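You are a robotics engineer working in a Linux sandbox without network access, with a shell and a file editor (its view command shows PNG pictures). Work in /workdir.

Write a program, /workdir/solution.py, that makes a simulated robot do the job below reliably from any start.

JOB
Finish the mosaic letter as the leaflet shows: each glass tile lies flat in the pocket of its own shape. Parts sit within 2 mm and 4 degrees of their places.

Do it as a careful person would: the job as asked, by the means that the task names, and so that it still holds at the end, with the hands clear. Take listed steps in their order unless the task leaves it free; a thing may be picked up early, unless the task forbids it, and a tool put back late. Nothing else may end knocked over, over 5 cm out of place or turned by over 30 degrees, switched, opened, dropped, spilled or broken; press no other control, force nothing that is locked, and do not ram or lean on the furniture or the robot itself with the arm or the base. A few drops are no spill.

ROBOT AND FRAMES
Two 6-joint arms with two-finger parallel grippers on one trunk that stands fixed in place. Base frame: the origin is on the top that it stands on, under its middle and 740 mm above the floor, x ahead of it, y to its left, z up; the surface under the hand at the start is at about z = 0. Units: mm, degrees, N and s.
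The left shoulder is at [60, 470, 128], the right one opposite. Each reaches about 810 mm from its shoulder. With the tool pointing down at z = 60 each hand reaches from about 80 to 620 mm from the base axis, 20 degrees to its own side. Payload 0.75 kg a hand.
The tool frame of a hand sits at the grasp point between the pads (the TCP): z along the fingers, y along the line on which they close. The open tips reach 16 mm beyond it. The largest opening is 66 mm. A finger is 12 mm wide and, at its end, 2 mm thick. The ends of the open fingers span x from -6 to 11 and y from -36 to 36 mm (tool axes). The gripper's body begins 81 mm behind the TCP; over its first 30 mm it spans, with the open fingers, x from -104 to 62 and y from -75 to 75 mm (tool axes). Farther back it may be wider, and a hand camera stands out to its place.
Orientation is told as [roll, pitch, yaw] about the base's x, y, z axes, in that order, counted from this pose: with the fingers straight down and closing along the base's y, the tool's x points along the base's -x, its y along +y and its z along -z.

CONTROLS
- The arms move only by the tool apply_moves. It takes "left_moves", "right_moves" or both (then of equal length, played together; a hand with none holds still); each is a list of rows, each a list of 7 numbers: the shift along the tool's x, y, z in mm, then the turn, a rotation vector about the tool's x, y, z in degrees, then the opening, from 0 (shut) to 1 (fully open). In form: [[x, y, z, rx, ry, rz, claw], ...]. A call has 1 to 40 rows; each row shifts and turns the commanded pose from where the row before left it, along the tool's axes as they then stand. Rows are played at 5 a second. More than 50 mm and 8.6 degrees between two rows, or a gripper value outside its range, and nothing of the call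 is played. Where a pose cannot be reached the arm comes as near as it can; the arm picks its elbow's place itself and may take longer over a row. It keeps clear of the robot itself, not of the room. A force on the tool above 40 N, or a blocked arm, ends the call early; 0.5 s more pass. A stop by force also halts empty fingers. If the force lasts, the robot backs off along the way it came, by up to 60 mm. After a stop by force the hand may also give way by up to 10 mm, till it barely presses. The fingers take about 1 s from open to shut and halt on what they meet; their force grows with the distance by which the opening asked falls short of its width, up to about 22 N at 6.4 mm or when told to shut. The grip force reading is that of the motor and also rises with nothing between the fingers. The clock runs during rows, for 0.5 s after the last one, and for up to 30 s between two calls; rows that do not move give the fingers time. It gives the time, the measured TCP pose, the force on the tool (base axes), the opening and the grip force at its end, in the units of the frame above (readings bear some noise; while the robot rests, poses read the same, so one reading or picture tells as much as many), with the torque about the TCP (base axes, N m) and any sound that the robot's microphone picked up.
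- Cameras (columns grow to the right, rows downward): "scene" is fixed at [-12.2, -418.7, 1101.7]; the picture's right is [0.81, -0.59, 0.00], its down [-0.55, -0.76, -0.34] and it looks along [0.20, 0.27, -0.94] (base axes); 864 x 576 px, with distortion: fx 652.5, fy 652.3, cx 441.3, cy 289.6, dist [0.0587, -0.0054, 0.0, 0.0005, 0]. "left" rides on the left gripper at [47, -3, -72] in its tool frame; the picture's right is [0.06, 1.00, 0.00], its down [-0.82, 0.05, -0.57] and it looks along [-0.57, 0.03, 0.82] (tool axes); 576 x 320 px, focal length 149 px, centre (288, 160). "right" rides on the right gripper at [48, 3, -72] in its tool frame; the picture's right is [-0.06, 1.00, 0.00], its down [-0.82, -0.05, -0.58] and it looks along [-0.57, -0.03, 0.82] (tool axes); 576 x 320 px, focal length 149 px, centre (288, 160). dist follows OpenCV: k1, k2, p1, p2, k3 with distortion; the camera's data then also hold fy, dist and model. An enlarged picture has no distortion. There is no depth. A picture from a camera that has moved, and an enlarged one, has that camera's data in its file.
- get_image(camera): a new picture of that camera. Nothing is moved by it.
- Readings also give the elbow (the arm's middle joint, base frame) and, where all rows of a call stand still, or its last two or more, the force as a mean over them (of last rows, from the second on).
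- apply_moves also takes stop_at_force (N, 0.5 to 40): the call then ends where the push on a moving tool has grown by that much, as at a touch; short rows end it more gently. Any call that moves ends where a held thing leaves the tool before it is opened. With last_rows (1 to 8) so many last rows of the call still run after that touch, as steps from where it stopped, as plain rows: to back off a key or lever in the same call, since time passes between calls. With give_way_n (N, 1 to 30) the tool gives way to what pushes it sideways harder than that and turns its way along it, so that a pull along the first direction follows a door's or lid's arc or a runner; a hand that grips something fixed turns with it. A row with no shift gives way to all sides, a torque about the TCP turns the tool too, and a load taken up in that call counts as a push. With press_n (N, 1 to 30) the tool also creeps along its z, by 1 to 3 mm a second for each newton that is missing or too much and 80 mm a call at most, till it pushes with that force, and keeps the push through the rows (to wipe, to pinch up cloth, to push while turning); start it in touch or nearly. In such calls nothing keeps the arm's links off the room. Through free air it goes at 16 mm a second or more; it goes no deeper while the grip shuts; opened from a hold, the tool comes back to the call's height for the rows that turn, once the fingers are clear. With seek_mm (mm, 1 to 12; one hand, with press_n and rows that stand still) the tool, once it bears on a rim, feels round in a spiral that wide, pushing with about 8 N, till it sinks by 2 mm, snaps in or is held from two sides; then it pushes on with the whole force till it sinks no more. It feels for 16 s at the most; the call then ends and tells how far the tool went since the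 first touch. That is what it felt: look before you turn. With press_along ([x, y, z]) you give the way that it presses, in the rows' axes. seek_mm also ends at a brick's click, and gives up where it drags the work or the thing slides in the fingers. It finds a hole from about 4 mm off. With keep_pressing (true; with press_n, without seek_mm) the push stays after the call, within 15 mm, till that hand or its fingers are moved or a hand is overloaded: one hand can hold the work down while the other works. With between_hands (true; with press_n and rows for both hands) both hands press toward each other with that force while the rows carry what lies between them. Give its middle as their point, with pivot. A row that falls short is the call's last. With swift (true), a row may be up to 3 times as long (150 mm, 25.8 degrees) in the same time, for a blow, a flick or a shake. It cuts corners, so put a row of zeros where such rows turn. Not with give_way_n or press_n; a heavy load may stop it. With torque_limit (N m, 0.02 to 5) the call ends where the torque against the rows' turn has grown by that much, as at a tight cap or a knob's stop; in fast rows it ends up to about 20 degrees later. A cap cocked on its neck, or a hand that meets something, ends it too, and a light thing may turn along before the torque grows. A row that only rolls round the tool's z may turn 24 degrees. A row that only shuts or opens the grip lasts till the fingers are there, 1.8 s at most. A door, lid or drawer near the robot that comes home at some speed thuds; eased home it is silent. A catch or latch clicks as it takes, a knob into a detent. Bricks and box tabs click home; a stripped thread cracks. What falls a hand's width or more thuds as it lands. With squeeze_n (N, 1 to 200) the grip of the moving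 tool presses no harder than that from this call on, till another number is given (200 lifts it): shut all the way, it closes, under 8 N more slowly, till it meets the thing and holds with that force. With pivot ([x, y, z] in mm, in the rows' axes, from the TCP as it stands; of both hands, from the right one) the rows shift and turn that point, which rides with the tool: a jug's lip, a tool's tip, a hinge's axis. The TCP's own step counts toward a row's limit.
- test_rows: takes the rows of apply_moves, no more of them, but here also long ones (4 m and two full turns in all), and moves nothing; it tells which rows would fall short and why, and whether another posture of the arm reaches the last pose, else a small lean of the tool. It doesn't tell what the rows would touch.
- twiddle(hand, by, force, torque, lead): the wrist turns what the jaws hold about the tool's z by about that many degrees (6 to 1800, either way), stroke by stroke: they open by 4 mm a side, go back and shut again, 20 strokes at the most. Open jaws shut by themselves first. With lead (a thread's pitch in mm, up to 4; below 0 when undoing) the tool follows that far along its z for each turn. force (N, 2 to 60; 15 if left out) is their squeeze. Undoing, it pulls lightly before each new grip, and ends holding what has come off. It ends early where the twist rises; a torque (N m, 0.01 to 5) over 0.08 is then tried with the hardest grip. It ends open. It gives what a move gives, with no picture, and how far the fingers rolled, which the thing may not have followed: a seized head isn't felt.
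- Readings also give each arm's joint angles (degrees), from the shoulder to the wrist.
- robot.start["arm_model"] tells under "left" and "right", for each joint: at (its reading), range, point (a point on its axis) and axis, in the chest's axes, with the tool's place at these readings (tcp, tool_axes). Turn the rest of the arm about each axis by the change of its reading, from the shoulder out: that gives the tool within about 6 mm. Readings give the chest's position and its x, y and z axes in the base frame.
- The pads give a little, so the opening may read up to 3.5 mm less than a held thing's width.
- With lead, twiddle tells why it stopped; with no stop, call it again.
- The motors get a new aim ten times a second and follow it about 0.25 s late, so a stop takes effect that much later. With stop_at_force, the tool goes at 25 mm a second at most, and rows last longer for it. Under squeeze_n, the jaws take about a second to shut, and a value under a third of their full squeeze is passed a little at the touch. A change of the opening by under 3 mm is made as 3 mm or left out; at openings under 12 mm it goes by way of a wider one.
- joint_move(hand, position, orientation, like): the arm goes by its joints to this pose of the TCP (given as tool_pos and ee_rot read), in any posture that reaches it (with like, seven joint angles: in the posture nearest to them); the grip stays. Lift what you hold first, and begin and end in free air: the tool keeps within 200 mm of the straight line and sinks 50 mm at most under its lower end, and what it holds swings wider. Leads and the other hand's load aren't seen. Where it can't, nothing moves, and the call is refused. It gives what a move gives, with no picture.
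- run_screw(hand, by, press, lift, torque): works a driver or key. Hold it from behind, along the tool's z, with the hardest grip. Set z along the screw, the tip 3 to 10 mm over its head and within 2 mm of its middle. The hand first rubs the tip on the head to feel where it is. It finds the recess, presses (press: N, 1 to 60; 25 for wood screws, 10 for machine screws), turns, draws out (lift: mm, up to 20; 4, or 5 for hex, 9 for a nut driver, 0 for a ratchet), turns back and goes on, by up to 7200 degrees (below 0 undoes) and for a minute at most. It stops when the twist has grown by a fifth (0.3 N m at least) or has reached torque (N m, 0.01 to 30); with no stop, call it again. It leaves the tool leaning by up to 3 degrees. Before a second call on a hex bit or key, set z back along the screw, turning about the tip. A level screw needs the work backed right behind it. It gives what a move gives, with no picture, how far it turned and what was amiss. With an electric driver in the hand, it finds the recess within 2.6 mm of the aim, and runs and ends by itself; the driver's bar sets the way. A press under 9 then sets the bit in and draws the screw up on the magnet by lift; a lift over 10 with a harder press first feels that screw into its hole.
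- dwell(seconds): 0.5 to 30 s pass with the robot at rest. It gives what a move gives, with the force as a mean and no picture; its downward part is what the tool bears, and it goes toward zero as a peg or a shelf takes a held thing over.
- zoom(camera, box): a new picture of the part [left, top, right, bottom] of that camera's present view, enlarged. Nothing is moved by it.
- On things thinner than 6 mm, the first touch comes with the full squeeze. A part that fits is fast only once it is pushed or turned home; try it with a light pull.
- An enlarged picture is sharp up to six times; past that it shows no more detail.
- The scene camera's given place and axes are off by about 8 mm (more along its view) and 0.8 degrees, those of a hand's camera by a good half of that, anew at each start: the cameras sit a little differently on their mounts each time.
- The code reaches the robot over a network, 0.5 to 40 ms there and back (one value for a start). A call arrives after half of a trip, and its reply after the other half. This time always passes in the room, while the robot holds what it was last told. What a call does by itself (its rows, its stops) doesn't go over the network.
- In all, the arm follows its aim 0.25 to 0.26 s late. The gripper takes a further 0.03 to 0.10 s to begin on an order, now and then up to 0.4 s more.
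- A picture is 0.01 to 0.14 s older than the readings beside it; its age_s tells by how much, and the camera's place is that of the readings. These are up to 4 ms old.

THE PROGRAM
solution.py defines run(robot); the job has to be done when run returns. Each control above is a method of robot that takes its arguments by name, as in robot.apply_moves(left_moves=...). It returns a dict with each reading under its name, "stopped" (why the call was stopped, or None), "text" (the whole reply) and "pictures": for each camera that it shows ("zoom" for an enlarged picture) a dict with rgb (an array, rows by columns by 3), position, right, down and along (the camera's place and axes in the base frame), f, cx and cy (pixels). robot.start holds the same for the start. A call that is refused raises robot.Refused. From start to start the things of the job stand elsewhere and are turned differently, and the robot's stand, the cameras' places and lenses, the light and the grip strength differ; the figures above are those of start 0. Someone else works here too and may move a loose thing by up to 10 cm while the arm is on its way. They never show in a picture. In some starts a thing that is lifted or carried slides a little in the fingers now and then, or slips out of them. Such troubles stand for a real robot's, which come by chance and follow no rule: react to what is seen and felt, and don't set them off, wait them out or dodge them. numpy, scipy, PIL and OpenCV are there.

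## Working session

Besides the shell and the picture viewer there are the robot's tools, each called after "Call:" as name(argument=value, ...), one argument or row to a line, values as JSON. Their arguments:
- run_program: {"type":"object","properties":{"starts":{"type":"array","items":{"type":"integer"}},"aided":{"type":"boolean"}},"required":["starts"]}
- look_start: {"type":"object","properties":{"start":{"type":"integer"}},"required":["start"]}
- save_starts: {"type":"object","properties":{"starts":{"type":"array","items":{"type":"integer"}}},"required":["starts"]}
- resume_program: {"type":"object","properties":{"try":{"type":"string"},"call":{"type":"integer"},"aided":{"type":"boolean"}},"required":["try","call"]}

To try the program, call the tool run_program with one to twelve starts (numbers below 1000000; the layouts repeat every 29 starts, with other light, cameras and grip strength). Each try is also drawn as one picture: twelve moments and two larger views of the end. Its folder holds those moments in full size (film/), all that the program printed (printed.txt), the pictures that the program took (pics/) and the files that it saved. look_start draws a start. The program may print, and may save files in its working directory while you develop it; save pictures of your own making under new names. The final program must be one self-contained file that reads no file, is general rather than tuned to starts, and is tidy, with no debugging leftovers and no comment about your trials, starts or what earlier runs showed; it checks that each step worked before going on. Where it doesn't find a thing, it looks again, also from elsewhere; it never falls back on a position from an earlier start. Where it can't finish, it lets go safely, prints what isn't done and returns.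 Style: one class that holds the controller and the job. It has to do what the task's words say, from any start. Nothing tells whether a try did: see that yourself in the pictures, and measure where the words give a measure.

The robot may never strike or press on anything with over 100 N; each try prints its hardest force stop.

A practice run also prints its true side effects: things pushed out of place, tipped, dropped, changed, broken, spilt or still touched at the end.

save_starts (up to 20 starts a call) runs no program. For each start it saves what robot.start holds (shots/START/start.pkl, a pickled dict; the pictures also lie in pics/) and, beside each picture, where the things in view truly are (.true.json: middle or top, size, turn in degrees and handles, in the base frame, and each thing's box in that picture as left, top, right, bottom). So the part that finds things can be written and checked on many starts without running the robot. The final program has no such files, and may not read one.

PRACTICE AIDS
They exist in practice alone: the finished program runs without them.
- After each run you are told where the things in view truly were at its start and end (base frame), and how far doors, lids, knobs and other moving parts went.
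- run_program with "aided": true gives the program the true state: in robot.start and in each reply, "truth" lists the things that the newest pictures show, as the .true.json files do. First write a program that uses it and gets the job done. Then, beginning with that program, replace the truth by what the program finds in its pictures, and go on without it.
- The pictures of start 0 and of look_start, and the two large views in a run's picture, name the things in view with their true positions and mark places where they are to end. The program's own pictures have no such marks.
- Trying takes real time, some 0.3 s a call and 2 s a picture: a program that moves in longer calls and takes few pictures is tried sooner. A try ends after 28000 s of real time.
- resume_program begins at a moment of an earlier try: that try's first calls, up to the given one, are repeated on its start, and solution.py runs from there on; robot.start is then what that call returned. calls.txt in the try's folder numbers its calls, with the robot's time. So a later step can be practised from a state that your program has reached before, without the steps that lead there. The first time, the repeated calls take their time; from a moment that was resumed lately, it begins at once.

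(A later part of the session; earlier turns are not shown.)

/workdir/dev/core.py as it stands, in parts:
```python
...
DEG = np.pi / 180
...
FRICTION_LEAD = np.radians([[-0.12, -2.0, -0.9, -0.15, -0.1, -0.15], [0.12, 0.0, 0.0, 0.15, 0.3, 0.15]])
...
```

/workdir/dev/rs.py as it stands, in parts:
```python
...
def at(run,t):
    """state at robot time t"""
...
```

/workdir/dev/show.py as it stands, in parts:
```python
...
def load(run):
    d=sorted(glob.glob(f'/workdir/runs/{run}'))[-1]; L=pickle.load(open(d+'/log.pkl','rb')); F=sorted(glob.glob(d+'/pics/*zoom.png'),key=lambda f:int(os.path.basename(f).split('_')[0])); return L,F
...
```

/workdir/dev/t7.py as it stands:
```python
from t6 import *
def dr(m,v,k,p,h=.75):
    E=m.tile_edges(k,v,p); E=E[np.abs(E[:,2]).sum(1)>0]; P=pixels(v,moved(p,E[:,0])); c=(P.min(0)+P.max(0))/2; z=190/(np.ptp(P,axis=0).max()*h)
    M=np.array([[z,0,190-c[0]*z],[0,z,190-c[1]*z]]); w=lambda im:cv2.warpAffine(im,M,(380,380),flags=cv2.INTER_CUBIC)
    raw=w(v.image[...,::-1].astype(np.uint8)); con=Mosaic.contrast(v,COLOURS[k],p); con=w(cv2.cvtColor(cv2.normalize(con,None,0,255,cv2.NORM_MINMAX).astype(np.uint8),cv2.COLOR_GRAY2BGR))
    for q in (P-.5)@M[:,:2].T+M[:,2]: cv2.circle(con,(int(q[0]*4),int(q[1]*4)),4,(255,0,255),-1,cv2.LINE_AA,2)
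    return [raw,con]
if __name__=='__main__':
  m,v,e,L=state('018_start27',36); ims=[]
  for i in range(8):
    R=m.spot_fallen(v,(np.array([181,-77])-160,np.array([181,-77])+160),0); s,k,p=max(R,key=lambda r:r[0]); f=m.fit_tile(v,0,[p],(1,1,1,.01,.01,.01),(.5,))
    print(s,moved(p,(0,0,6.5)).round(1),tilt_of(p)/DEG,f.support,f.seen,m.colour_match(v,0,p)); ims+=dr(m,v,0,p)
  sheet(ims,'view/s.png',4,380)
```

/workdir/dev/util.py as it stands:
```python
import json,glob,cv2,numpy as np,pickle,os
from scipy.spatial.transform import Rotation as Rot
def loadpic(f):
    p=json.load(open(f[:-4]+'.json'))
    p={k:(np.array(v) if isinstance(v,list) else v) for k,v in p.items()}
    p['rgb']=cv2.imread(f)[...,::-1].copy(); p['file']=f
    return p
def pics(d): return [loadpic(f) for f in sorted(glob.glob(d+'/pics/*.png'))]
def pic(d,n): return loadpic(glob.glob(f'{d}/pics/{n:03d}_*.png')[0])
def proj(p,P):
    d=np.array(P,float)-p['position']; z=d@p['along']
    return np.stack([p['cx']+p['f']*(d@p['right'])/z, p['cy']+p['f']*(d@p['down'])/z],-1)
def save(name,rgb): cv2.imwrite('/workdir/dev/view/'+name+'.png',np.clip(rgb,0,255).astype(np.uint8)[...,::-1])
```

Call:
run_program(
  starts=[3,19,10,12],
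  aided=true,
)

```text
start 3: the program ran to its end; ended at 1370 s after 901 calls; force stops 0; side effects: none; picture: runs/025_start3/film.png
truly, at the start (base frame, mm): glass tile middle [197.0, -273.0, 7.0], turned 74.0 degrees; glass tile middle [484.0, 455.0, 7.0], turned -141.0 degrees; glass tile middle [212.0, -67.0, 7.0], turned -36.0 degrees; glass tile middle [240.0, 307.0, 7.0], turned -162.0 degrees; glass tile middle [314.0, -214.0, 7.0], turned -155.0 degrees; glass tile middle [361.0, 393.0, 7.0], turned -141.0 degrees; glass tile middle [357.0, -68.0, 7.0], turned -79.0 degrees; glass tile middle [370.0, -321.0, 7.0], turned 91.0 degrees; glass tile middle [316.0, 487.0, 7.0], turned 96.0 degrees; glass tile middle [121.0, 152.0, 7.0], turned -5.0 degrees; glass tile middle [218.0, 435.0, 7.0], turned -84.0 degrees; glass tile middle [129.0, 20.0, 7.0], turned 86.0 degrees; mosaic letter blank middle [302.0, 90.0, 16.0], turned -90.0 degrees; leaflet middle [562.0, 156.0, 133.0], turned -93.0 degrees
truly, at the end (base frame, mm): glass tile middle [379.0, 175.0, 33.0], turned -90.0 degrees; glass tile middle [345.0, 176.0, 33.0], turned -89.0 degrees; glass tile middle [308.0, 175.0, 33.0], turned -89.0 degrees; glass tile middle [267.0, 169.0, 33.0], turned -90.0 degrees; glass tile middle [240.0, 145.0, 33.0], turned -90.0 degrees; glass tile middle [224.0, 118.0, 33.0], turned -90.0 degrees; glass tile middle [223.0, 85.0, 33.0], turned -90.0 degrees; glass tile middle [233.0, 39.0, 33.0], turned -90.0 degrees; glass tile middle [270.0, 16.0, 33.0], turned -90.0 degrees; glass tile middle [318.0, 7.0, 33.0], turned -90.0 degrees; glass tile middle [356.0, 7.0, 33.0], turned -90.0 degrees; glass tile middle [386.0,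 7.0, 33.0], turned -90.0 degrees; masking tape middle [600.0, -480.0, 13.0], turned -40.0 degrees; glue bottle middle [600.0, 660.0, 88.0], turned -80.0 degrees; mosaic letter blank middle [302.0, 91.0, 16.0], turned -90.0 degrees; leaflet middle [562.0, 156.0, 133.0], turned -93.0 degrees
the right arm stopped in row 1 (right hand): the held thing left the tool; the commanded pose is now the measured one; looking again
the left arm stopped in row 10 (left hand): the held thing left the tool; the commanded pose is now the measured one; looking again
the right arm stopped in row 15 (right hand): the held thing left the tool; the commanded pose is now the measured one; looking again
the left arm stopped in row 19 (left hand): the held thing left the tool; the commanded pose is now the measured one; looking again
dropped on purpose; looking again
dropped on purpose; looking again
tile 4 is not where it was; looking again
dropped on purpose; looking again
dropped on purpose; looking again
dropped on purpose; looking again
dropped on purpose; looking again
dropped on purpose; looking again
dropped on purpose; looking again
dropped on purpose; looking again
dropped on purpose; looking again
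All twelve tiles lie flat in their pockets.

start 19: the program ran to its end; ended at 1095 s after 794 calls; force stops 0; side effects: none; picture: runs/025_start19/film.png
truly, at the start (base frame, mm): glass tile middle [337.0, -182.0, 7.0], turned -159.0 degrees; glass tile middle [269.0, 385.0, 7.0], turned -70.0 degrees; glass tile middle [239.0, -186.0, 7.0], turned -142.0 degrees; glass tile middle [185.0, 235.0, 7.0], turned 132.0 degrees; glass tile middle [257.0, -395.0, 7.0], turned 141.0 degrees; glass tile middle [420.0, 191.0, 7.0], turned -139.0 degrees; glass tile middle [42.0, -268.0, 7.0], turned 3.0 degrees; glass tile middle [144.0, 58.0, 7.0], turned -1.0 degrees; glass tile middle [315.0, 259.0, 7.0], turned 97.0 degrees; glass tile middle [170.0, 342.0, 7.0], turned 173.0 degrees; glass tile middle [420.0, 277.0, 7.0], turned -52.0 degrees; glass tile middle [423.0, -306.0, 7.0], turned 101.0 degrees; mosaic letter blank middle [302.0, -10.0, 16.0], turned -90.0 degrees; leaflet middle [574.0, 28.0, 133.0], turned -92.0 degrees
truly, at the end (base frame, mm): glass tile middle [379.0, 72.0, 33.0], turned -90.0 degrees; glass tile middle [345.0, 72.0, 33.0], turned -90.0 degrees; glass tile middle [308.0, 72.0, 33.0], turned -91.0 degrees; glass tile middle [267.0, 67.0, 33.0], turned -91.0 degrees; glass tile middle [240.0, 43.0, 33.0], turned -91.0 degrees; glass tile middle [224.0, 17.0, 33.0], turned -91.0 degrees; glass tile middle [222.0, -16.0, 33.0], turned -90.0 degrees; glass tile middle [232.0, -61.0, 33.0], turned -91.0 degrees; glass tile middle [269.0, -86.0, 33.0], turned -91.0 degrees; glass tile middle [316.0, -96.0, 33.0], turned -90.0 degrees; glass tile middle [354.0, -96.0, 33.0], turned -91.0 degrees; glass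 tile middle [384.0, -96.0, 33.0], turned -90.0 degrees; glue bottle middle [600.0, 560.0, 88.0], turned -80.0 degrees; masking tape middle [600.0, -580.0, 13.0], turned -40.0 degrees
dropped on purpose; looking again
dropped on purpose; looking again
dropped on purpose; looking again
dropped on purpose; looking again
tile 4 is not where it was; looking again
dropped on purpose; looking again
dropped on purpose; looking again
tile 6 has slid too far in the fingers; looking again
dropped on purpose; looking again
dropped on purpose; looking again
tile 8 is not where it was; looking again
dropped on purpose; looking again
dropped on purpose; looking again
the right arm stopped in row 18 (right hand): the held thing left the tool; the commanded pose is now the measured one; looking again
dropped on purpose; looking again
All twelve tiles lie flat in their pockets.

start 10: the program ran to its end; ended at 2088 s after 1252 calls; force stops 1, the hardest at 43 N; side effects: none; picture: runs/025_start10/film.png
truly, at the start (base frame, mm): glass tile middle [158.0, -175.0, 7.0], turned 67.0 degrees; glass tile middle [287.0, 351.0, 7.0], turned 133.0 degrees; glass tile middle [396.0, -117.0, 7.0], turned -22.0 degrees; glass tile middle [389.0, 523.0, 7.0], turned -128.0 degrees; glass tile middle [362.0, -256.0, 7.0], turned 162.0 degrees; glass tile middle [136.0, 90.0, 7.0], turned -48.0 degrees; glass tile middle [155.0, -317.0, 7.0], turned 57.0 degrees; glass tile middle [466.0, -218.0, 7.0], turned -14.0 degrees; glass tile middle [61.0, 305.0, 7.0], turned 22.0 degrees; glass tile middle [202.0, 278.0, 7.0], turned -16.0 degrees; glass tile middle [517.0, 432.0, 7.0], turned 97.0 degrees; glass tile middle [276.0, -184.0, 7.0], turned 104.0 degrees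; mosaic letter blank middle [302.0, 90.0, 16.0], turned -90.0 degrees; leaflet middle [577.0, 80.0, 133.0], turned -88.0 degrees
truly, at the end (base frame, mm): glass tile middle [380.0, 173.0, 33.0], turned -91.0 degrees; glass tile middle [348.0, 172.0, 33.0], turned -91.0 degrees; glass tile middle [309.0, 174.0, 33.0], turned -91.0 degrees; glass tile middle [268.0, 169.0, 33.0], turned -91.0 degrees; glass tile middle [241.0, 146.0, 33.0], turned -91.0 degrees; glass tile middle [224.0, 119.0, 33.0], turned -90.0 degrees; glass tile middle [222.0, 84.0, 33.0], turned -91.0 degrees; glass tile middle [227.0, 45.0, 33.0], turned 154.0 degrees; glass tile middle [268.0, 14.0, 33.0], turned -91.0 degrees; glass tile middle [315.0, 6.0, 33.0], turned -91.0 degrees; glass tile middle [353.0, 4.0, 33.0], turned -92.0 degrees; glass tile middle [384.0, 4.0, 33.0], turned -91.0 degrees; masking tape middle [600.0, -480.0, 13.0], turned -40.0 degrees; glue bottle middle [600.0, 660.0, 88.0], turned -80.0 degrees; mosaic letter blank middle [301.0, 89.0, 16.0], turned -91.0 degrees
tile 1 is not where it was; looking again
dropped on purpose; looking again
dropped on purpose; looking again
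the left arm stopped in row 22 (left hand): the held thing left the tool; the commanded pose is now the measured one; looking again
dropped on purpose; looking again
the left arm stopped in row 2 (left hand): the force on the tool passed its limit at 43 N (the readings are from after the stop); the commanded pose is now the measured one; looking again
the left arm did not get where it was sent; looking again
the left arm did not get where it was sent; looking again
the left arm did not get where it was sent; looking again
the left arm did not get where it was sent; looking again
dropped on purpose; looking again
tile 4 is not where it was; looking again
tile 4 is not where it was; looking again
tile 4 is not where it was; looking again
tile 4 is not where it was; looking again
tile 4 is not where it was; looking again
tile 4 is not where it was; looking again
tile 4 is not where it was; looking again
tile 4 is not where it was; looking again
tile 4 is not where it was; looking again
tile 4 is not where it was; looking again
tile 4 is not where it was; looking again
tile 4 is not where it was; looking again
tile 4 is not where it was; looking again
tile 4 is not where it was; looking again
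tile 4 is not where it was; looking again
dropped on purpose; looking again
dropped on purpose; looking again
dropped on purpose; looking again
dropped on purpose; looking again
dropped on purpose; looking again
dropped on purpose; looking again
dropped on purpose; looking again
dropped on purpose; looking again
tile 12 is not where it was; looking again
the fingers missed tile 12; looking again
the fingers missed tile 12; looking again
All twelve tiles lie flat in their pockets.

start 12: the program ran to its end; ended at 574 s after 435 calls; force stops 0; side effects: none; picture: runs/025_start12/film.png
truly, at the start (base frame, mm): glass tile middle [249.0, -183.0, 7.0], turned -145.0 degrees; glass tile middle [160.0, 359.0, 7.0], turned -65.0 degrees; glass tile middle [99.0, -198.0, 7.0], turned -6.0 degrees; glass tile middle [291.0, 208.0, 7.0], turned 101.0 degrees; glass tile middle [300.0, -336.0, 7.0], turned 116.0 degrees; glass tile middle [130.0, 84.0, 7.0], turned 147.0 degrees; glass tile middle [186.0, -272.0, 7.0], turned -82.0 degrees; glass tile middle [459.0, -341.0, 7.0], turned -168.0 degrees; glass tile middle [371.0, 381.0, 7.0], turned 90.0 degrees; glass tile middle [288.0, 288.0, 7.0], turned 98.0 degrees; glass tile middle [151.0, 183.0, 7.0], turned -167.0 degrees; glass tile middle [130.0, -84.0, 7.0], turned -37.0 degrees; mosaic letter blank middle [302.0, -10.0, 16.0], turned -90.0 degrees; leaflet middle [567.0, 29.0, 133.0], turned -90.0 degrees
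truly, at the end (base frame, mm): glass tile middle [380.0, 74.0, 33.0], turned -91.0 degrees; glass tile middle [345.0, 74.0, 33.0], turned -90.0 degrees; glass tile middle [308.0, 74.0, 33.0], turned -90.0 degrees; glass tile middle [269.0, 68.0, 33.0], turned -91.0 degrees; glass tile middle [240.0, 44.0, 33.0], turned -90.0 degrees; glass tile middle [152.0, 88.0, 15.0], turned -162.0 degrees; glass tile middle [186.0, -272.0, 7.0], turned -82.0 degrees; glass tile middle [459.0, -341.0, 7.0], turned -168.0 degrees; glass tile middle [371.0, 381.0, 7.0], turned 90.0 degrees; glass tile middle [288.0, 288.0, 7.0], turned 98.0 degrees; glass tile middle [151.0, 183.0, 7.0], turned -167.0 degrees; glass tile middle [130.0, -84.0, 7.0], turned -37.0 degrees; mosaic letter blank middle [301.0, -10.0, 16.0], turned -90.0 degrees; glue bottle middle [600.0, 560.0, 88.0], turned -80.0 degrees; leaflet middle [567.0, 29.0, 133.0], turned -90.0 degrees
dropped on purpose; looking again
dropped on purpose; looking again
tile 3 is not where it was; looking again
dropped on purpose; looking again
dropped on purpose; looking again
dropped on purpose; looking again
dropped on purpose; looking again
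the fingers do not get down beside tile 6; looking again
out of the right arm's reach; looking again
out of the right arm's reach; looking again
out of the right arm's reach; looking again
out of the right arm's reach; looking again
out of the right arm's reach; looking again
out of the right arm's reach; looking again
out of the right arm's reach; looking again
out of the right arm's reach; looking again
out of the right arm's reach; looking again
out of the right arm's reach; looking again
out of the right arm's reach; looking again
out of the right arm's reach; looking again
out of the right arm's reach; looking again
out of the right arm's reach; looking again
out of the right arm's reach; looking again
out of the right arm's reach; looking again
out of the right arm's reach; looking again
out of the right arm's reach; looking again
out of the right arm's reach; looking again
out of the right arm's reach; looking again
out of the right arm's reach; looking again
out of the right arm's reach; looking again
out of the right arm's reach; looking again
out of the right arm's reach; looking again
out of the right arm's reach; looking again
out of the right arm's reach; looking again
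out of the right arm's reach; looking again
Giving up: tile 6 could not be laid.
Not done: these tiles are not in their pockets: 6 (green), 7 (red), 8 (white), 9 (blue), 10 (yellow), 11 (red), 12 (orange).
```

```bash
cd /workdir; grep -n "DROPTEST 5" runs/025_start12/log.txt; awk '/DROPTEST 5/{f=1} f' runs/025_start12/log.txt | head -32 | cut -c1-160; echo; awk '/DROPTEST 2/{f=1} f' runs/025_start10/log.txt | head -50 | cut -c1-160
```

```text
268: 484 DROPTEST 5 [190 41 70] blank frame [-118 49 70]
 484 DROPTEST 5 [190 41 70] blank frame [-118 49 70]
 486 TROUBLE dropped on purpose
 486 RECOVER 5 [191 40 71]
 489   search [191 40]
 492   spot #105-105 FALLEN 5:0.93(112,21,13,t180) 6s
 492 PLAN 5 green [112 21 13] left lean 48 stage 1 tilt 180 cost 0.7 -> [145 90] (5s; real 696)
 505    fit #106 any green s1.00 n129 z 12.6 tilt 179.7 d [0.9 1.8 0.4 0.0 -0.3 1.2]
 506    steer [-1.5 -1.4 -6.3 -0.4 0.0 -1.0] -> 1 True 0.4 [-0.2 0.2 1.5 -0.2 0.1 0.1]
 508    steer [-0.2 -0.3 0.5 -0.2 -0.1 0.2] -> 0 True 0.5 
 509    fit #107 green s0.92 n57 z 13.3 tilt 179.8 d [0.7 0.5 -0.3 -0.0 -0.2 -0.1]
 509    load False [-0.5 -0.4 -0.2 0.2 0.5 0.1] open 38.9/38.7 seen 0.71
 510    route n26 zmax 117 mid-room 32 0.1s
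 516    fit #108 green s0.57 n34 z 42.1 tilt 89.6 d [0.4 0.6 -0.2 0.1 -0.2 -0.1]
 516    fit #108 green s0.71 n27 z 39.7 tilt 80.5 d [1.1 3.5 3.1 10.8 -3.1 0.5]
 516    load False [-0.5 -0.4 -0.2 0.2 0.5 0.1] open 38.9/38.7 seen 0.44
 518    steer [-0.9 0.1 -1.9 0.0 0.2 -0.5] -> 0 True 0.8 
 519    lower [0.5 1.4 0.5 0.7 -0.2 0.4] F [0.4, 1.6, 7.6]
 527 PLAN 5 green [145 91 15] right lean 51 stage 0 tilt 90 cost 0.7 -> [145 75] (11s; real 740)
 535    fit #109 any green s0.71 n79 z 12.6 tilt 87.0 d [-3.8 8.4 -0.7 6.1 1.4 -2.4]
 535    fit #109 perched green s0.86 n104 z 13.6 tilt 89.7 d [5.3 10.7 4.9 28.2 98.4 -85.1]
 542    steer [6.3 5.9 -4.5 0.6 -0.1 -4.3] -> 3 False 4.9 [6.2 6.0 8.7 2.7 -1.7 -2.0]
 552    steer [7.1 -7.8 -5.0 -2.1 -0.7 -1.4] -> 9 False 8.4 [7.6 -3.9 -4.1 -1.1 -1.8 -1.2]
 552 TROUBLE the fingers do not get down beside tile 6
 552 RECOVER 5 [146 90 19]
 554 TROUBLE out of the right arm's reach
 554 RECOVER 5 [143 92 47]
 555 TROUBLE out of the right arm's reach
 555 RECOVER 5 [143 92 48]
 556 TROUBLE out of the right arm's reach
 556 RECOVER 5 [143 92 48]
 557 TROUBLE out of the right arm's reach
 557 RECOVER 5 [143 92 48]

 409 DROPTEST 2 [230 30 72] blank frame [-73 -55 72]
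 411 TROUBLE dropped on purpose
 411 RECOVER 2 [231 32 73]
 413   search [231 32]
 417   spot #95-95 FALLEN 2:1.00(245,53,44,t175) 5s
 417 PLAN 2 blue [245 53 44] left lean 44 stage 1 tilt 175 cost 0.0 -> [325 270] (2s; real 588)
 429    fit #96 any blue s0.68 n56 z 42.9 tilt 142.5 d [5.5 0.1 0.6 -5.4 -32.8 6.2]
 429    fit #96 perched blue s1.00 n91 z 43.9 tilt 179.2 d [-0.2 0.1 12.9 -95.0 152.8 -1.3]
 435    steer [-0.4 0.1 -8.2 -3.4 3.5 -0.2] -> 2 True 1.4 [2.0 -1.3 1.7 0.1 -0.4 0.4]
 445    steer [-0.1 1.5 -4.6 0.4 0.1 -0.4] -> 9 False 2.9 [0.1 0.5 -2.9 -0.0 0.4 0.5]
 446    fit #97 blue s1.00 n67 z 44.7 tilt 179.9 d [0.1 -0.7 -0.8 -0.1 0.0 -0.1]
 446    load True [-2.2 0.0 1.3 0.2 0.1 -0.6] open 38.9/40.3 seen 0.71
 454 TROUBLE the left arm stopped in row 2 (left hand): the force on the tool passed its limit at 43 N (the readings are from after the stop); the commanded pos
 454 RECOVER 2 [250 50 45]
 459   search [246 53]
 463 TROUBLE the left arm did not get where it was sent
 463 RECOVER 2 [255 43 161]
 468   search [246 53]
 469   spot #98-98 glimpse 11:0.62(249,-25) 0s
 469   spot #100-100 FALLEN 2:1.00(246,54,45,t180) 4s
 469 PLAN 2 blue [246 54 45] left lean 48 stage 1 tilt 180 cost 0.0 -> [280 255] (8s; real 665)
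 480 TROUBLE the left arm did not get where it was sent
 480 RECOVER 2 [246 57 43]
 485   search [246 54]
 490   spot #101-101 glimpse 11:0.61(248,-25) 9:0.61(215,-23) 0s
 490   spot #104-104 FALLEN 2:1.00(246,53,45,t180) 5s
 490 PLAN 2 blue [246 53 45] right lean 48 stage 1 tilt 180 cost 0.0 -> [250 -90] (3s; real 688)
 507    fit #105 any blue s1.00 n110 z 43.4 tilt 178.4 d [0.2 0.7 1.7 1.2 -1.1 0.3]
 508    steer [-1.4 -0.3 -9.0 0.4 0.0 -0.2] -> 1 True 0.6 [-0.1 -0.6 1.2 0.2 -0.6 -0.2]
 511    steer [-0.5 -0.3 1.0 -0.1 -0.6 0.2] -> 1 True 0.6 [0.2 -0.3 -0.4 0.1 -0.4 -0.4]
 512    fit #106 blue s1.00 n90 z 44.7 tilt 179.9 d [-0.9 0.0 -1.3 0.1 -0.1 -0.1]
 512    load True [0.0 -0.1 0.5 -0.4 0.1 0.0] open 39.2/40.3 seen 0.78
 514    route n22 zmax 115 mid-room 33 0.1s
 519    fit #107 blue s1.00 n64 z 37.9 tilt 90.2 d [-0.3 0.1 0.7 -0.2 -0.2 0.2]
 519    load True [-0.3 -0.1 1.2 -0.4 0.3 0.3] open 39.2/40.3 seen 0.78
 521    steer [0.2 1.2 -0.2 0.3 -0.1 -0.5] -> 0 True 0.5 
 522    lower [-1.1 -1.9 -0.1 -0.7 0.5 0.4] F [-3.2, -1.9, 6.7]
 524 PLAN 2 blue [249 -92 12] left lean 43 stage 0 tilt 90 cost 0.0 -> [310 270] (2s; real 726)
 537 TROUBLE the left arm did not get where it was sent
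 537 RECOVER 2 [238 -81 12]
 541   search [249 -92]
 549   spot #109-109 FALLEN 2:0.91(250,-94,12,t90) 5s
 549 PLAN 2 blue [250 -94 12] right lean 43 stage 0 tilt 90 cost 0.0 -> [220 -90] (3s; real 758)
 560    fit #110 any blue s1.00 n90 z 11.3 tilt 88.9 d [-1.3 0.9 0.0 0.0 1.1 -0.2]
 562    steer [-0.2 0.6 -6.6 -0.2 -0.0 0.3] -> 1 True 0.3 [-0.1 0.5 0.5 -0.1 -0.1 0.4]
 563    steer [0.1 0.3 -0.7 -0.4 0.1 0.2] -> 0 True 0.7 
 565    fit #111 blue s0.98 n67 z 12.2 tilt 90.0 d [-0.1 -0.4 -1.1 -0.0 0.0 -0.0]
 565    load True [-1.0 -0.2 0.4 0.3 -0.0 -0.1] open 39.2/40.3 seen 0.77
 566    route n34 zmax 50 mid-room 25 0.1s
 573    fit #112 blue s1.00 n90 z 28.0 tilt 1.0 d [0.2 0.1 0.4 -0.1 0.6 -0.1]
```

```bash
cd /workdir && awk '/DROPTEST 3/{f=1} f' runs/025_start10/log.txt | grep -v "search\|glimpse\|RECOVER\|TROUBLE" | head -70 | cut -c1-150
```

```text
 660 DROPTEST 3 [311 200 66] blank frame [9 114 66]
 668   spot #125-128 FALLEN 3:0.63(314,169,61,t121) 3:0.47(342,164,41,t48) 3:0.37(450,81,22,t90) 3:0.28(446,94,21,t81) 37s
 691   spot #130-133 FALLEN 3:0.78(345,167,49,t29) 3:0.71(388,164,59,t135) 3:0.59(482,158,23,t88) 3:0.58(483,44,14,t94) 31s
 712   spot #136-136 FALLEN 3:1.00(320,284,13,t180) 5s
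 712 PLAN 3 white [320 284 13] left lean 48 stage 1 tilt 180 cost 0.2 -> [325 270] (10s; real 985)
 725    fit #137 any white s0.65 n83 z 19.2 tilt 179.5 d [-10.8 -4.5 -6.2 0.4 -0.3 -2.5]
 725    fit #137 perched white s0.54 n66 z 0.6 tilt 1.5 d [-19.6 0.9 0.6 1.7 0.9 139.7]
 739   spot #140-140 FALLEN 3:1.00(319,284,13,t180) 5s
 739 PLAN 3 white [319 284 13] left lean 48 stage 1 tilt 180 cost 0.2 -> [340 315] (4s; real 1015)
 752    fit #141 any white s0.59 n72 z 22.0 tilt 177.5 d [-4.7 -1.2 -9.0 -0.2 2.5 -2.8]
 752    fit #141 perched white s0.63 n75 z 1.2 tilt 6.6 d [-20.1 -4.4 1.2 -6.6 3.7 -102.7]
 766   spot #144-144 FALLEN 3:1.00(319,284,13,t180) 5s
 766 PLAN 3 white [319 284 13] left lean 48 stage 1 tilt 180 cost 0.2 -> [340 315] (4s; real 1053)
 780    fit #145 any white s0.58 n69 z 18.7 tilt 179.3 d [-10.6 -4.3 -5.7 0.7 0.1 -0.9]
 780    fit #145 perched white s0.55 n67 z 0.0 tilt 3.4 d [-20.8 1.1 0.0 4.0 2.0 138.1]
 793   spot #147-147 close 7:0.60(318,284) 1s
 793   spot #148-148 FALLEN 3:1.00(320,284,13,t180) 5s
 793 PLAN 3 white [320 284 13] left lean 48 stage 1 tilt 180 cost 0.2 -> [355 315] (4s; real 1092)
 808    fit #149 any white s0.57 n68 z 20.4 tilt 177.0 d [-7.8 -3.5 -7.4 2.6 1.6 1.9]
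 808    fit #149 perched white s0.73 n36 z 24.3 tilt 85.9 d [42.8 -3.7 24.3 71.2 50.8 32.6]
 808 PLAN 3 white [362 280 24] NONE (0s; real 1107)
 808 DRAG 3 left lean 0 [42 -17 0]
 818    fit #150 any white s0.00 n0 z 26.7 tilt 77.3 d [1.1 2.5 4.1 -4.0 -22.1 2.5]
 818    fit #150 perched white s0.18 n15 z 17.5 tilt 90.2 d [0.2 -17.9 -0.8 -89.4 -15.2 -17.7]
 828   spot #153-153 FALLEN 3:1.00(319,284,13,t180) 5s
 828 PLAN 3 white [319 284 13] left lean 48 stage 1 tilt 180 cost 0.2 -> [310 315] (4s; real 1137)
 842    fit #154 any white s0.59 n71 z 21.0 tilt 177.7 d [-6.5 -2.2 -8.0 1.2 2.0 -0.8]
 842    fit #154 perched white s0.65 n85 z 8.2 tilt 169.8 d [-24.2 -4.9 8.2 -120.0 127.2 -14.1]
 856   spot #157-157 FALLEN 3:1.00(320,284,13,t180) 5s
 856 PLAN 3 white [320 284 13] left lean 48 stage 1 tilt 180 cost 0.2 -> [325 285] (9s; real 1181)
 870    fit #158 any white s0.57 n67 z 18.2 tilt 171.2 d [-12.5 -3.5 -5.2 -5.6 -6.8 -3.4]
 870    fit #158 perched white s0.61 n72 z 4.1 tilt 1.6 d [-12.6 -5.0 4.1 -0.4 1.8 -104.2]
 885   spot #161-161 FALLEN 3:1.00(319,284,13,t180) 5s
 885 PLAN 3 white [319 284 13] left lean 48 stage 1 tilt 180 cost 0.2 -> [295 300] (4s; real 1214)
 899    fit #162 any white s0.62 n76 z 21.2 tilt 177.9 d [-6.1 -1.8 -8.2 -0.1 2.1 -1.9]
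 899    fit #162 perched white s0.57 n66 z 1.4 tilt 2.6 d [-17.9 -4.9 1.4 -1.3 2.7 -96.5]
 914   spot #165-165 FALLEN 3:1.00(320,284,13,t180) 5s
 914 PLAN 3 white [320 284 13] left lean 48 stage 1 tilt 180 cost 0.2 -> [340 300] (10s; real 1258)
 928    fit #166 any white s0.62 n77 z 19.8 tilt 179.2 d [-9.3 -3.4 -6.8 -0.0 0.8 -2.5]
 928    fit #166 perched white s0.59 n66 z 6.2 tilt 2.0 d [-8.9 0.8 6.2 -2.2 1.5 143.7]
 942   spot #169-169 FALLEN 3:1.00(320,284,13,t180) 5s
 942 PLAN 3 white [320 284 13] left lean 48 stage 1 tilt 180 cost 0.2 -> [310 315] (4s; real 1290)
 956    fit #170 any white s0.56 n66 z 22.7 tilt 177.2 d [-4.3 -0.9 -9.7 -0.7 2.7 -3.0]
 956    fit #170 perched white s0.54 n71 z 4.2 tilt 1.3 d [-12.8 -5.7 4.2 -0.4 1.3 17.6]
 970   spot #173-173 FALLEN 3:1.00(319,284,13,t180) 5s
 970 PLAN 3 white [319 284 13] left lean 48 stage 1 tilt 180 cost 0.2 -> [310 330] (4s; real 1326)
 983    fit #174 any white s0.65 n82 z 19.5 tilt 179.1 d [-9.5 -3.3 -6.5 0.9 0.1 -0.4]
 983    fit #174 perched white s0.59 n66 z 3.9 tilt 2.3 d [-16.0 0.6 3.9 2.1 2.3 155.0]
 997   spot #177-177 FALLEN 3:1.00(319,284,13,t180) 5s
 997 PLAN 3 white [319 284 13] left lean 48 stage 1 tilt 180 cost 0.2 -> [310 285] (9s; real 1369)
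1010    fit #178 any white s0.56 n66 z 23.1 tilt 177.2 d [-2.6 -0.5 -10.1 -1.1 2.6 -3.0]
1010    fit #178 perched white s0.57 n65 z 5.6 tilt 3.7 d [-9.2 -4.2 5.6 1.3 4.1 -109.6]
1025   spot #181-181 FALLEN 3:1.00(320,284,13,t180) 5s
1025 PLAN 3 white [320 284 13] left lean 48 stage 1 tilt 180 cost 0.2 -> [340 255] (7s; real 1403)
1038    fit #182 any white s0.51 n58 z 23.8 tilt 175.2 d [-2.6 -0.9 -10.8 -3.5 3.4 -7.4]
1038    fit #182 perched white s0.56 n64 z 15.3 tilt 175.2 d [-18.2 -1.4 15.3 -75.2 -159.4 4.7]
1052   spot #184-184 close 3:0.60(318,284) 1s
1052   spot #185-185 FALLEN 3:1.00(320,284,13,t180) 5s
1052 PLAN 3 white [320 284 13] left lean 48 stage 1 tilt 180 cost 0.2 -> [310 315] (4s; real 1436)
1066    fit #186 any white s0.55 n65 z 18.9 tilt 179.6 d [-11.2 -4.8 -5.9 0.3 -0.3 -2.7]
1066    fit #186 perched white s0.58 n77 z 2.1 tilt 4.2 d [-18.4 -3.2 2.1 3.1 2.9 14.5]
1081   spot #188-188 close 3:0.61(319,284) 1s
1081   spot #189-189 FALLEN 3:1.00(319,284,13,t180) 5s
1081 PLAN 3 white [319 284 13] left lean 24 stage 2 tilt 180 cost 0.2 -> [310 270] (8s; real 1479)
1093    fit #190 any white s0.56 n66 z 19.0 tilt 156.8 d [-3.4 0.9 -6.0 -21.2 9.5 -13.5]
1093    fit #190 perched white s0.91 n116 z 12.5 tilt 178.5 d [-0.5 -0.5 12.5 -176.5 -31.6 2.1]
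1099    steer [0.2 -0.8 -5.5 -0.2 -0.2 -0.5] -> 1 True 0.7 [0.9 -0.8 0.6 -0.0 -0.5 0.4]
1102    steer [0.5 0.0 1.3 -0.3 -0.2 0.1] -> 1 True 1.0 [-0.1 0.1 -1.0 0.0 0.2 0.2]
1103    fit #191 white s1.00 n88 z 13.0 tilt 179.8 d [-0.9 0.2 0.0 0.1 0.1 -0.4]
1103    load True [-0.3 0.3 1.5 0.0 -0.3 -0.6] open 37.8/38.8 seen 0.77
```

```bash
cd /workdir/dev && python3 show.py 3 025_start10 137 137r 141 025_start12 108 109 109r
```

```text
(no output)
```

View /workdir/dev/view/s.png

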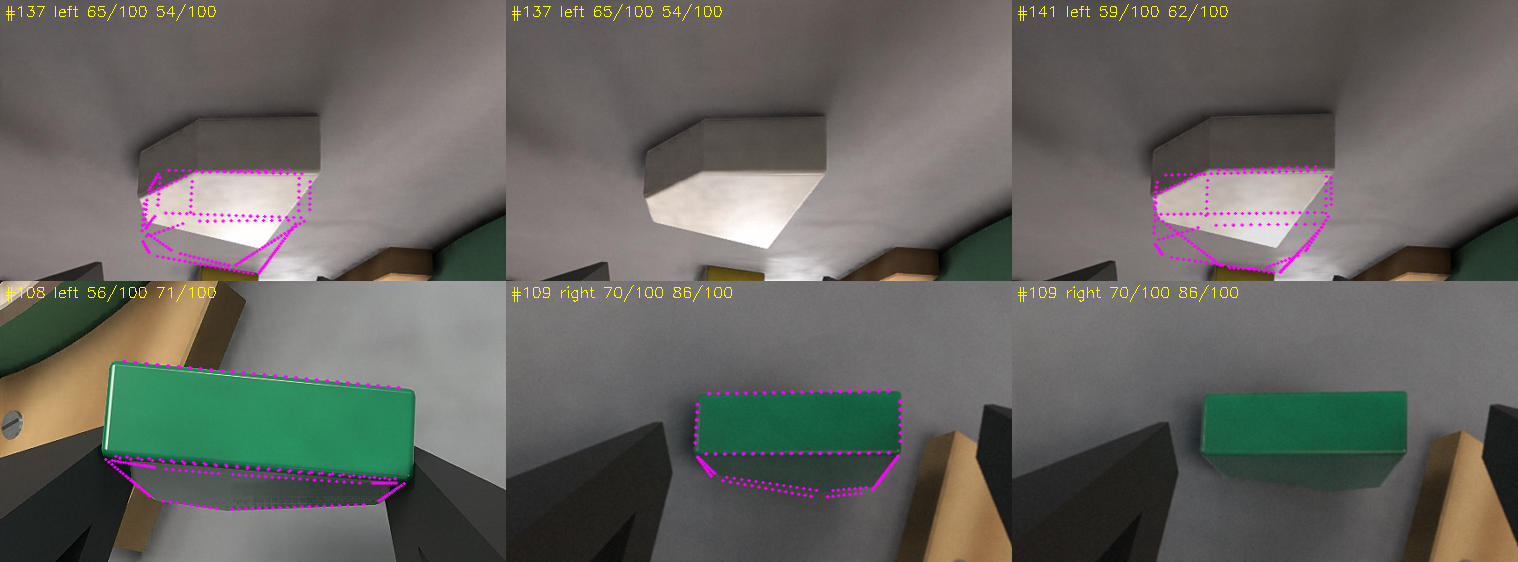

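```bash
cd /workdir/dev && cat nd.py; python3 - <<'E'
from rs import *
np.set_printoptions(linewidth=200,suppress=True)
L,F=load('025_start12')
for l in L:
    if l['ev']=='play' and 527<l['t']<556: print('%.0f'%l['t'],l['arm'],'aim',(l['aims'][-1]/DEG).round(1),'q',(l['q']/DEG).round(1),l['force'])
m,e,L=at('025_start12',556); print((m.arms[1].limits/DEG).round())
L,F=load('025_start10')
for l in L:
    if l['ev']=='play' and 429<l['t']<540 and l['arm']=='left': print('%.0f'%l['t'],'aim-q',((l['aims'][-1]-l['q'])/DEG).round(1),'q',(l['q']/DEG).round(),'lead',(l['lead'].T/DEG).round(1).tolist(),l['force'])
A=[]
for r in glob.glob('../runs/022_*'):
    L,F=load(r.split('/')[-1]); A+=[l['lead']-FRICTION_LEAD for l in L if l['ev']=='play']
print((np.percentile(A,[0,1,50,99,100],axis=0)/DEG).round(1).reshape(5,12))
E
```

```text
from rs import *
def nd(run,t0,t1):
    m,e,L=at(run,t0)
    for i,l in enumerate(L):
        if l['ev']=='play' and t0<l['t']<t1:
            arm=m.arms[l['arm']=='right']; n=L[i+1] if L[i+1]['ev']=='nudge' else None; f=lambda x:' '.join('%5.2f'%y for y in x/DEG)
            print(l['t'],m.forward(arm,l['q'])[0][:3,3].round(1),'want',f(n['change']) if n else '-','got',f(l['q']-l['q0']),'lead',f((l['aims'][-1]-l['q'])[:3]),'F',l['force'])
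    print((l['q']/DEG).round() if 'q' in l else '')
if __name__=='__main__':
    for a in sys.argv[1:]: r,t0,t1=a.split(':'); nd(r,float(t0),float(t1))
527 left aim [  6.3 -26.2 115.7  -1.2  88.6 -98.3] q [  6.3 -25.1 116.5  -1.3  88.5 -98.6] [1.6, -0.7, -6.9]
535 right aim [ 81.5  23.5 109.5 -36.9  -2.3 167.6] q [ 81.2  23.6 110.3 -39.1  -2.5 169.8] [0.5, -9.8, 4.1]
541 right aim [ 82.5  25.1 108.7  31.2  -0.8 103.1] q [ 82.   25.1 109.4 -34.   -0.6 167.7] [0.5, -9.2, 3.5]
542 right aim [ 82.7  24.4 108.9 123.   -1.8  11.3] q [ 82.   25.1 109.3 -34.1  -0.4 168.2] [1.5, -10.4, 2.7]
542 right aim [ 82.4  24.4 108.9 120.3  -2.3  13.5] q [ 81.8  25.2 109.1 -29.6  -0.1 163.1] [-0.1, -7.2, 3.5]
544 right aim [ 82.9  27.5 109.5  15.2  -6.8 119.1] q [ 82.5  27.9 109.1  -0.3  -7.6 134.6] [-1.2, -3.5, 10.1]
545 right aim [ 82.9  24.7 109.6  16.4  -5.8 118.4] q [ 82.6  27.7 109.3  -1.3  -7.2 135.9] [1.4, 10.5, -6.6]
546 right aim [ 82.9  24.6 109.2  18.   -4.8 116.8] q [ 82.6  27.4 109.2  -3.1  -5.9 137.9] [0.9, -0.2, -6.8]
546 right aim [ 82.9  25.3 109.9  21.3  -5.7 113.5] q [ 82.5  27.3 109.5   2.9  -6.4 131.5] [1.0, 7.6, -1.4]
547 right aim [ 82.9  27.5 109.6  19.3  -5.2 115.4] q [ 82.6  27.4 109.5   2.6  -6.6 132.3] [-1.8, -17.9, 16.7]
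548 right aim [ 82.   26.7 109.6  15.3  -4.7 119. ] q [ 82.4  27.4 109.4  -3.4  -6.4 138.2] [-3.4, -4.1, 4.4]
549 right aim [ 82.3  26.7 109.5  16.7  -4.1 117.7] q [ 82.3  27.4 109.3  -5.   -6.  140. ] [-1.2, -5.3, 6.6]
550 right aim [ 82.3  26.7 109.4  16.   -3.5 118.3] q [ 82.   27.4 109.  -13.1  -5.3 147.8] [-2.1, -0.6, 4.4]
551 right aim [ 82.3  26.7 110.   12.4  -4.3 121.4] q [ 82.3  27.4 109.1  -5.7  -5.6 139.8] [-1.5, -0.2, 10.7]
552 right aim [ 82.3  26.7 110.3  17.3  -4.6 117. ] q [ 82.3  27.4 109.3  -3.4  -6.1 138.4] [-1.7, 1.5, 7.5]
553 right aim [ 82.3  26.7 110.3  17.3  -4.6 117. ] q [ 82.1  27.3 109.3  -2.1  -6.4 137.6] [0.6, 8.6, 7.3]
554 right aim [ 82.7  21.1 108.1   4.7  -0.9 130.8] q [ 82.1  24.1 108.6 -27.5  -2.9 163.3] [2.5, 1.2, -6.5]
555 right aim [ 82.7  21.1 108.1   4.7  -0.9 130.8] q [ 82.   24.  108.6 -29.   -2.9 164.4] [1.2, 3.6, -5.2]
[[-175.  175.]
 [-104.   70.]
 [   2.  178.]
 [-175.  175.]
 [-105.  126.]
 [-175.  175.]]
434 aim-q [-0.2  0.1  0.1  0.6  0.5 -0.6] q [ 47.  18. 113.  60.  52.  66.] lead [[-0.2, 0.2], [-2.2, -0.2], [-0.4, 0.2], [0.1, 0.3], [-0.3, 0.1], [-0.5, 0.0]] [0.4, -2.3, 3.1]
435 aim-q [-0.  -0.2 -0.1  0.6 -0.2 -0.3] q [ 47.  18. 113.  60.  53.  66.] lead [[-0.2, 0.2], [-2.2, -0.0], [-0.4, 0.1], [0.1, 0.5], [-0.3, 0.3], [-0.6, 0.0]] [-4.2, 2.3, 2.6]
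436 aim-q [ 0.1  0.5  0.1  0.3 -0.2 -0.8] q [ 48.  20. 113.  62.  51.  63.] lead [[-0.2, 0.2], [-2.2, -0.1], [-0.4, 0.1], [0.1, 0.5], [-0.3, 0.0], [-0.4, 0.0]] [-0.2, 1.0, 10.1]
437 aim-q [-0.3  0.4  0.  -0.  -0.2 -0.6] q [ 48.  20. 113.  62.  51.  63.] lead [[-0.2, 0.2], [-2.2, -0.1], [-0.4, 0.1], [0.1, 0.5], [-0.3, 0.0], [-0.4, 0.0]] [-1.3, -0.2, 9.2]
438 aim-q [-0.3  0.7 -0.   0.2 -0.1 -0.8] q [ 47.  20. 113.  62.  51.  63.] lead [[-0.2, 0.2], [-2.2, 0.1], [-0.4, 0.1], [0.0, 0.5], [-0.3, 0.0], [-0.5, 0.0]] [-3.1, 0.6, 11.2]
439 aim-q [-0.2  0.9 -0.1 -0.1  0.  -0.5] q [ 48.  20. 113.  62.  51.  63.] lead [[-0.3, 0.2], [-2.2, 0.4], [-0.4, 0.1], [0.0, 0.5], [-0.3, 0.0], [-0.7, 0.0]] [-3.1, 0.7, 14.2]
440 aim-q [-0.1  1.  -0.  -0.2 -0.1  0.2] q [ 47.  20. 113.  62.  51.  63.] lead [[-0.3, 0.2], [-2.2, 0.6], [-0.4, 0.1], [-0.1, 0.5], [-0.3, 0.0], [-0.7, 0.0]] [-7.8, 4.3, 13.8]
441 aim-q [-0.1  1.3 -0.   0.  -0.1 -0.1] q [ 47.  20. 113.  62.  51.  63.] lead [[-0.3, 0.2], [-2.2, 0.8], [-0.4, 0.1], [-0.2, 0.5], [-0.3, 0.0], [-0.7, 0.1]] [-5.5, 5.3, 17.2]
442 aim-q [-0.1  1.5  0.1  0.  -0.2 -0.2] q [ 47.  20. 113.  62.  51.  63.] lead [[-0.3, 0.2], [-2.2, 1.1], [-0.4, 0.1], [-0.2, 0.5], [-0.3, 0.0], [-0.7, 0.1]] [-5.7, 7.2, 19.6]
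443 aim-q [-0.4  1.8  0.   0.   0.4 -1. ] q [ 47.  20. 113.  62.  51.  63.] lead [[-0.3, 0.2], [-2.2, 1.3], [-0.4, 0.1], [-0.2, 0.5], [-0.3, 0.0], [-0.7, 0.1]] [-6.9, 4.3, 22.8]
444 aim-q [-0.2  2.  -0.  -0.5  0.4 -0.4] q [ 47.  20. 113.  62.  51.  63.] lead [[-0.3, 0.2], [-2.2, 1.6], [-0.4, 0.1], [-0.2, 0.5], [-0.3, 0.2], [-0.9, 0.1]] [-4.3, 3.3, 25.1]
445 aim-q [-0.2  2.2  0.2  0.1  0.2 -0.7] q [ 47.  20. 113.  61.  51.  63.] lead [[-0.3, 0.2], [-2.2, 1.8], [-0.4, 0.1], [-0.4, 0.5], [-0.3, 0.3], [-0.9, 0.1]] [-8.4, 5.2, 23.2]
446 aim-q [-0.2  2.   0.4  0.1 -0.1 -0.9] q [ 47.  20. 113.  61.  51.  64.] lead [[-0.3, 0.2], [-2.2, 2.0], [-0.4, 0.1], [-0.1, 0.5], [-0.3, 0.3], [-0.9, 0.1]] [-5.4, 4.3, 26.3]
447 aim-q [-0.2  2.   0.4  0.  -0.1 -0.9] q [ 47.  20. 113.  61.  51.  64.] lead [[-0.3, 0.2], [-2.2, 2.0], [-0.4, 0.1], [-0.1, 0.5], [-0.3, 0.3], [-0.9, 0.1]] [-5.0, 4.0, 30.2]
449 aim-q [-0.3  2.3  0.5  0.3 -0.4 -1.2] q [ 47.  20. 113.  62.  51.  64.] lead [[-0.3, 0.2], [-2.2, 2.0], [-0.4, 0.1], [-0.1, 0.5], [-0.3, 0.3], [-0.9, 0.1]] [-5.6, 3.4, 30.9]
450 aim-q [-0.3  2.3  0.  -0.2  0.4 -0.7] q [ 47.  20. 113.  61.  51.  64.] lead [[-0.3, 0.2], [-2.2, 2.0], [-0.4, 0.1], [-0.1, 0.5], [-0.3, 0.3], [-0.9, 0.1]] [-8.7, 6.2, 24.5]
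450 aim-q [-0.2  2.5  0.1 -0.1  0.1 -0.1] q [ 47.  20. 113.  61.  51.  64.] lead [[-0.3, 0.2], [-2.2, 2.2], [-0.4, 0.1], [-0.2, 0.5], [-0.3, 0.3], [-0.9, 0.1]] [-6.9, 4.9, 26.7]
451 aim-q [-0.2  2.6  0.1  0.2  0.1 -1.3] q [ 47.  20. 112.  61.  51.  64.] lead [[-0.3, 0.2], [-2.2, 2.4], [-0.4, 0.1], [-0.1, 0.5], [-0.3, 0.3], [-0.9, 0.0]] [-10.3, 7.1, 29.2]
452 aim-q [-0.1  1.3  0.8  0.5 -0.7 -1.8] q [ 47.  20. 112.  62.  51.  64.] lead [[-0.3, 0.2], [-2.2, 2.5], [-0.4, 0.1], [-0.1, 0.5], [-0.3, 0.3], [-1.1, 0.0]] [0.8, -1.2, 27.4]
453 aim-q [-0.   2.7  0.7 -0.  -0.2 -1.9] q [ 47.  20. 113.  62.  51.  64.] lead [[-0.3, 0.2], [-2.2, 2.5], [-0.4, 0.4], [-0.1, 0.5], [-0.6, 0.3], [-1.4, 0.0]] [-1.3, -0.6, 38.3]
454 aim-q [-0.1  2.9  1.1  0.1 -0.1 -2.3] q [ 47.  20. 113.  62.  51.  64.] lead [[-0.3, 0.2], [-2.2, 2.6], [-0.4, 0.6], [-0.1, 0.5], [-0.6, 0.3], [-1.6, 0.0]] [-1.4, 2.4, 4.2]
455 aim-q [-0.1  0.2  0.1  0.1 -0.1 -0.9] q [ 47.  20. 113.  62.  51.  64.] lead [[-0.3, 0.2], [-2.2, 2.6], [-0.4, 0.6], [-0.1, 0.5], [-0.6, 0.3], [-1.6, 0.0]] [-2.1, 1.8, 2.2]
456 aim-q [-0.1 -1.6  0.2  0.  -0.4 -0.6] q [ 47.  16. 111.  59.  54.  69.] lead [[-0.3, 0.2], [-2.2, 2.6], [-0.4, 0.6], [-0.1, 0.5], [-0.6, 0.3], [-1.6, 0.0]] [-1.3, -0.2, -7.0]
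458 aim-q [ 0.1 -1.6  0.  -0.1 -0.4 -0.3] q [ 47.  12. 108.  55.  57.  75.] lead [[-0.3, 0.2], [-2.2, 2.6], [-0.4, 0.6], [-0.1, 0.5], [-0.6, 0.3], [-1.6, 0.0]] [-0.9, -0.4, -5.9]
463 aim-q [ 0.1 -0.3 -0.8 -0.2  0.3 -0.4] q [67. 26. 63. -4. 94. -1.] lead [[-0.3, 0.2], [-2.2, 2.6], [-0.4, 0.6], [-0.1, 0.5], [-0.6, 0.3], [-1.6, 0.0]] [-6.0, 14.8, -5.9]
464 aim-q [ 0.1 -0.3 -0.7 -0.1  0.3 -0.4] q [67. 26. 63. -4. 94. -1.] lead [[-0.3, 0.2], [-2.2, 2.6], [-0.4, 0.6], [-0.1, 0.5], [-0.6, 0.3], [-1.6, 0.0]] [-4.9, 14.4, -5.2]
465 aim-q [-0.2 -0.5 -0.5  0.1  0.1  0.3] q [ 66.  30.  57.  -4. 100.  -1.] lead [[-0.3, 0.2], [-2.2, 2.6], [-0.4, 0.6], [-0.1, 0.5], [-0.6, 0.3], [-1.6, 0.0]] [-8.1, 17.0, -6.8]
467 aim-q [-0.1 -0.1 -1.3  0.1  0.5  0.3] q [ 66.  33.  51.  -4. 106.  -1.] lead [[-0.3, 0.2], [-2.2, 2.6], [-0.4, 0.6], [-0.1, 0.5], [-0.6, 0.3], [-1.6, 0.0]] [-8.8, 17.9, -6.3]
469 aim-q [ 0.1 -2.1 -0.4  0.  -0.1  0.1] q [66. 23. 64. -3. 94. -0.] lead [[-0.3, 0.2], [-2.2, 2.6], [-0.4, 0.6], [-0.1, 0.5], [-0.6, 0.3], [-1.6, 0.0]] [7.3, -16.6, 5.2]
480 aim-q [ 0.2 -0.2 -1.1 -0.3  0.8  0.2] q [ 80.  54.  49. -35. 116. 137.] lead [[-0.3, 0.2], [-2.2, 2.6], [-0.4, 0.6], [-0.1, 0.5], [-0.6, 0.3], [-1.6, 0.0]] [-1.9, 16.6, 0.8]
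481 aim-q [ 0.2 -0.3 -0.8 -0.4  0.4 -0.1] q [ 80.  55.  49. -35. 117. 137.] lead [[-0.3, 0.2], [-2.2, 2.6], [-0.4, 0.6], [-0.1, 0.5], [-0.6, 0.3], [-1.6, 0.0]] [-2.0, 21.3, 0.6]
483 aim-q [-0.  -2.9 -0.7 -0.3  0.4 -0.1] q [ 79.  54.  47. -36. 119. 133.] lead [[-0.3, 0.2], [-2.2, 2.6], [-0.4, 0.6], [-0.1, 0.5], [-0.6, 0.3], [-1.6, 0.0]] [-0.4, 1.7, -5.7]
484 aim-q [-0.1 -3.  -0.6 -0.4  0.2 -0. ] q [ 79.  53.  45. -37. 122. 130.] lead [[-0.3, 0.2], [-2.2, 2.6], [-0.4, 0.6], [-0.1, 0.5], [-0.6, 0.3], [-1.6, 0.0]] [0.0, 2.3, -6.4]
490 aim-q [-0.2 -2.5  0.1  0.2 -0.2 -0.2] q [66. 23. 63. -4. 94. -1.] lead [[-0.3, 0.2], [-2.2, 2.6], [-0.4, 0.6], [-0.1, 0.5], [-0.6, 0.3], [-1.6, 0.0]] [7.7, -17.1, 5.0]
500 aim-q [-0.7 -1.3  0.3  0.1 -0.3 -0.5] q [  6. -24. 116.  -4.  88.  -1.] lead [[-0.3, 0.2], [-2.2, 2.6], [-0.4, 0.6], [-0.1, 0.5], [-0.6, 0.3], [-1.6, 0.0]] [9.4, -1.0, 5.0]
537 aim-q [-0.1  0.2  0.3 -0.3 -0.7  0.3] q [  86.   37.   85.  -56.   45. -110.] lead [[-0.3, 0.2], [-2.2, 2.6], [-0.4, 0.6], [-0.1, 0.5], [-0.6, 0.3], [-1.6, 0.0]] [-2.5, 1.6, 9.8]
538 aim-q [-0.   0.3  0.2  0.  -0.8  0.3] q [  86.   37.   85.  -56.   45. -110.] lead [[-0.3, 0.2], [-2.2, 2.6], [-0.4, 0.6], [-0.1, 0.5], [-0.6, 0.3], [-1.6, 0.0]] [-1.9, 4.9, 13.0]
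539 aim-q [-0.2 -2.8 -0.4 -0.2  0.3 -0.2] q [  85.   35.   84.  -53.   47. -115.] lead [[-0.3, 0.2], [-2.2, 2.6], [-0.4, 0.6], [-0.1, 0.5], [-0.6, 0.3], [-1.6, 0.0]] [0.7, 0.2, -6.7]
[[-0.4 -1.6 -1.1 -0.7 -0.6 -0.7 -0.4 -0.7 -1.  -0.5 -0.7 -0.3]
 [-0.4 -1.4 -1.1 -0.6 -0.6 -0.4 -0.1 -0.6 -0.6 -0.4 -0.7 -0.3]
 [-0.  -0.5  0.2  0.  -0.2 -0.   0.1 -0.1  0.1  0.   0.   0. ]
 [ 0.2  0.2  0.6  0.2  0.2  0.6  0.6  0.5  0.5  0.4  0.4  0.6]
 [ 0.6  0.5  0.9  0.3  0.2  1.   0.6  0.7  0.7  0.4  0.6  1.2]]
```

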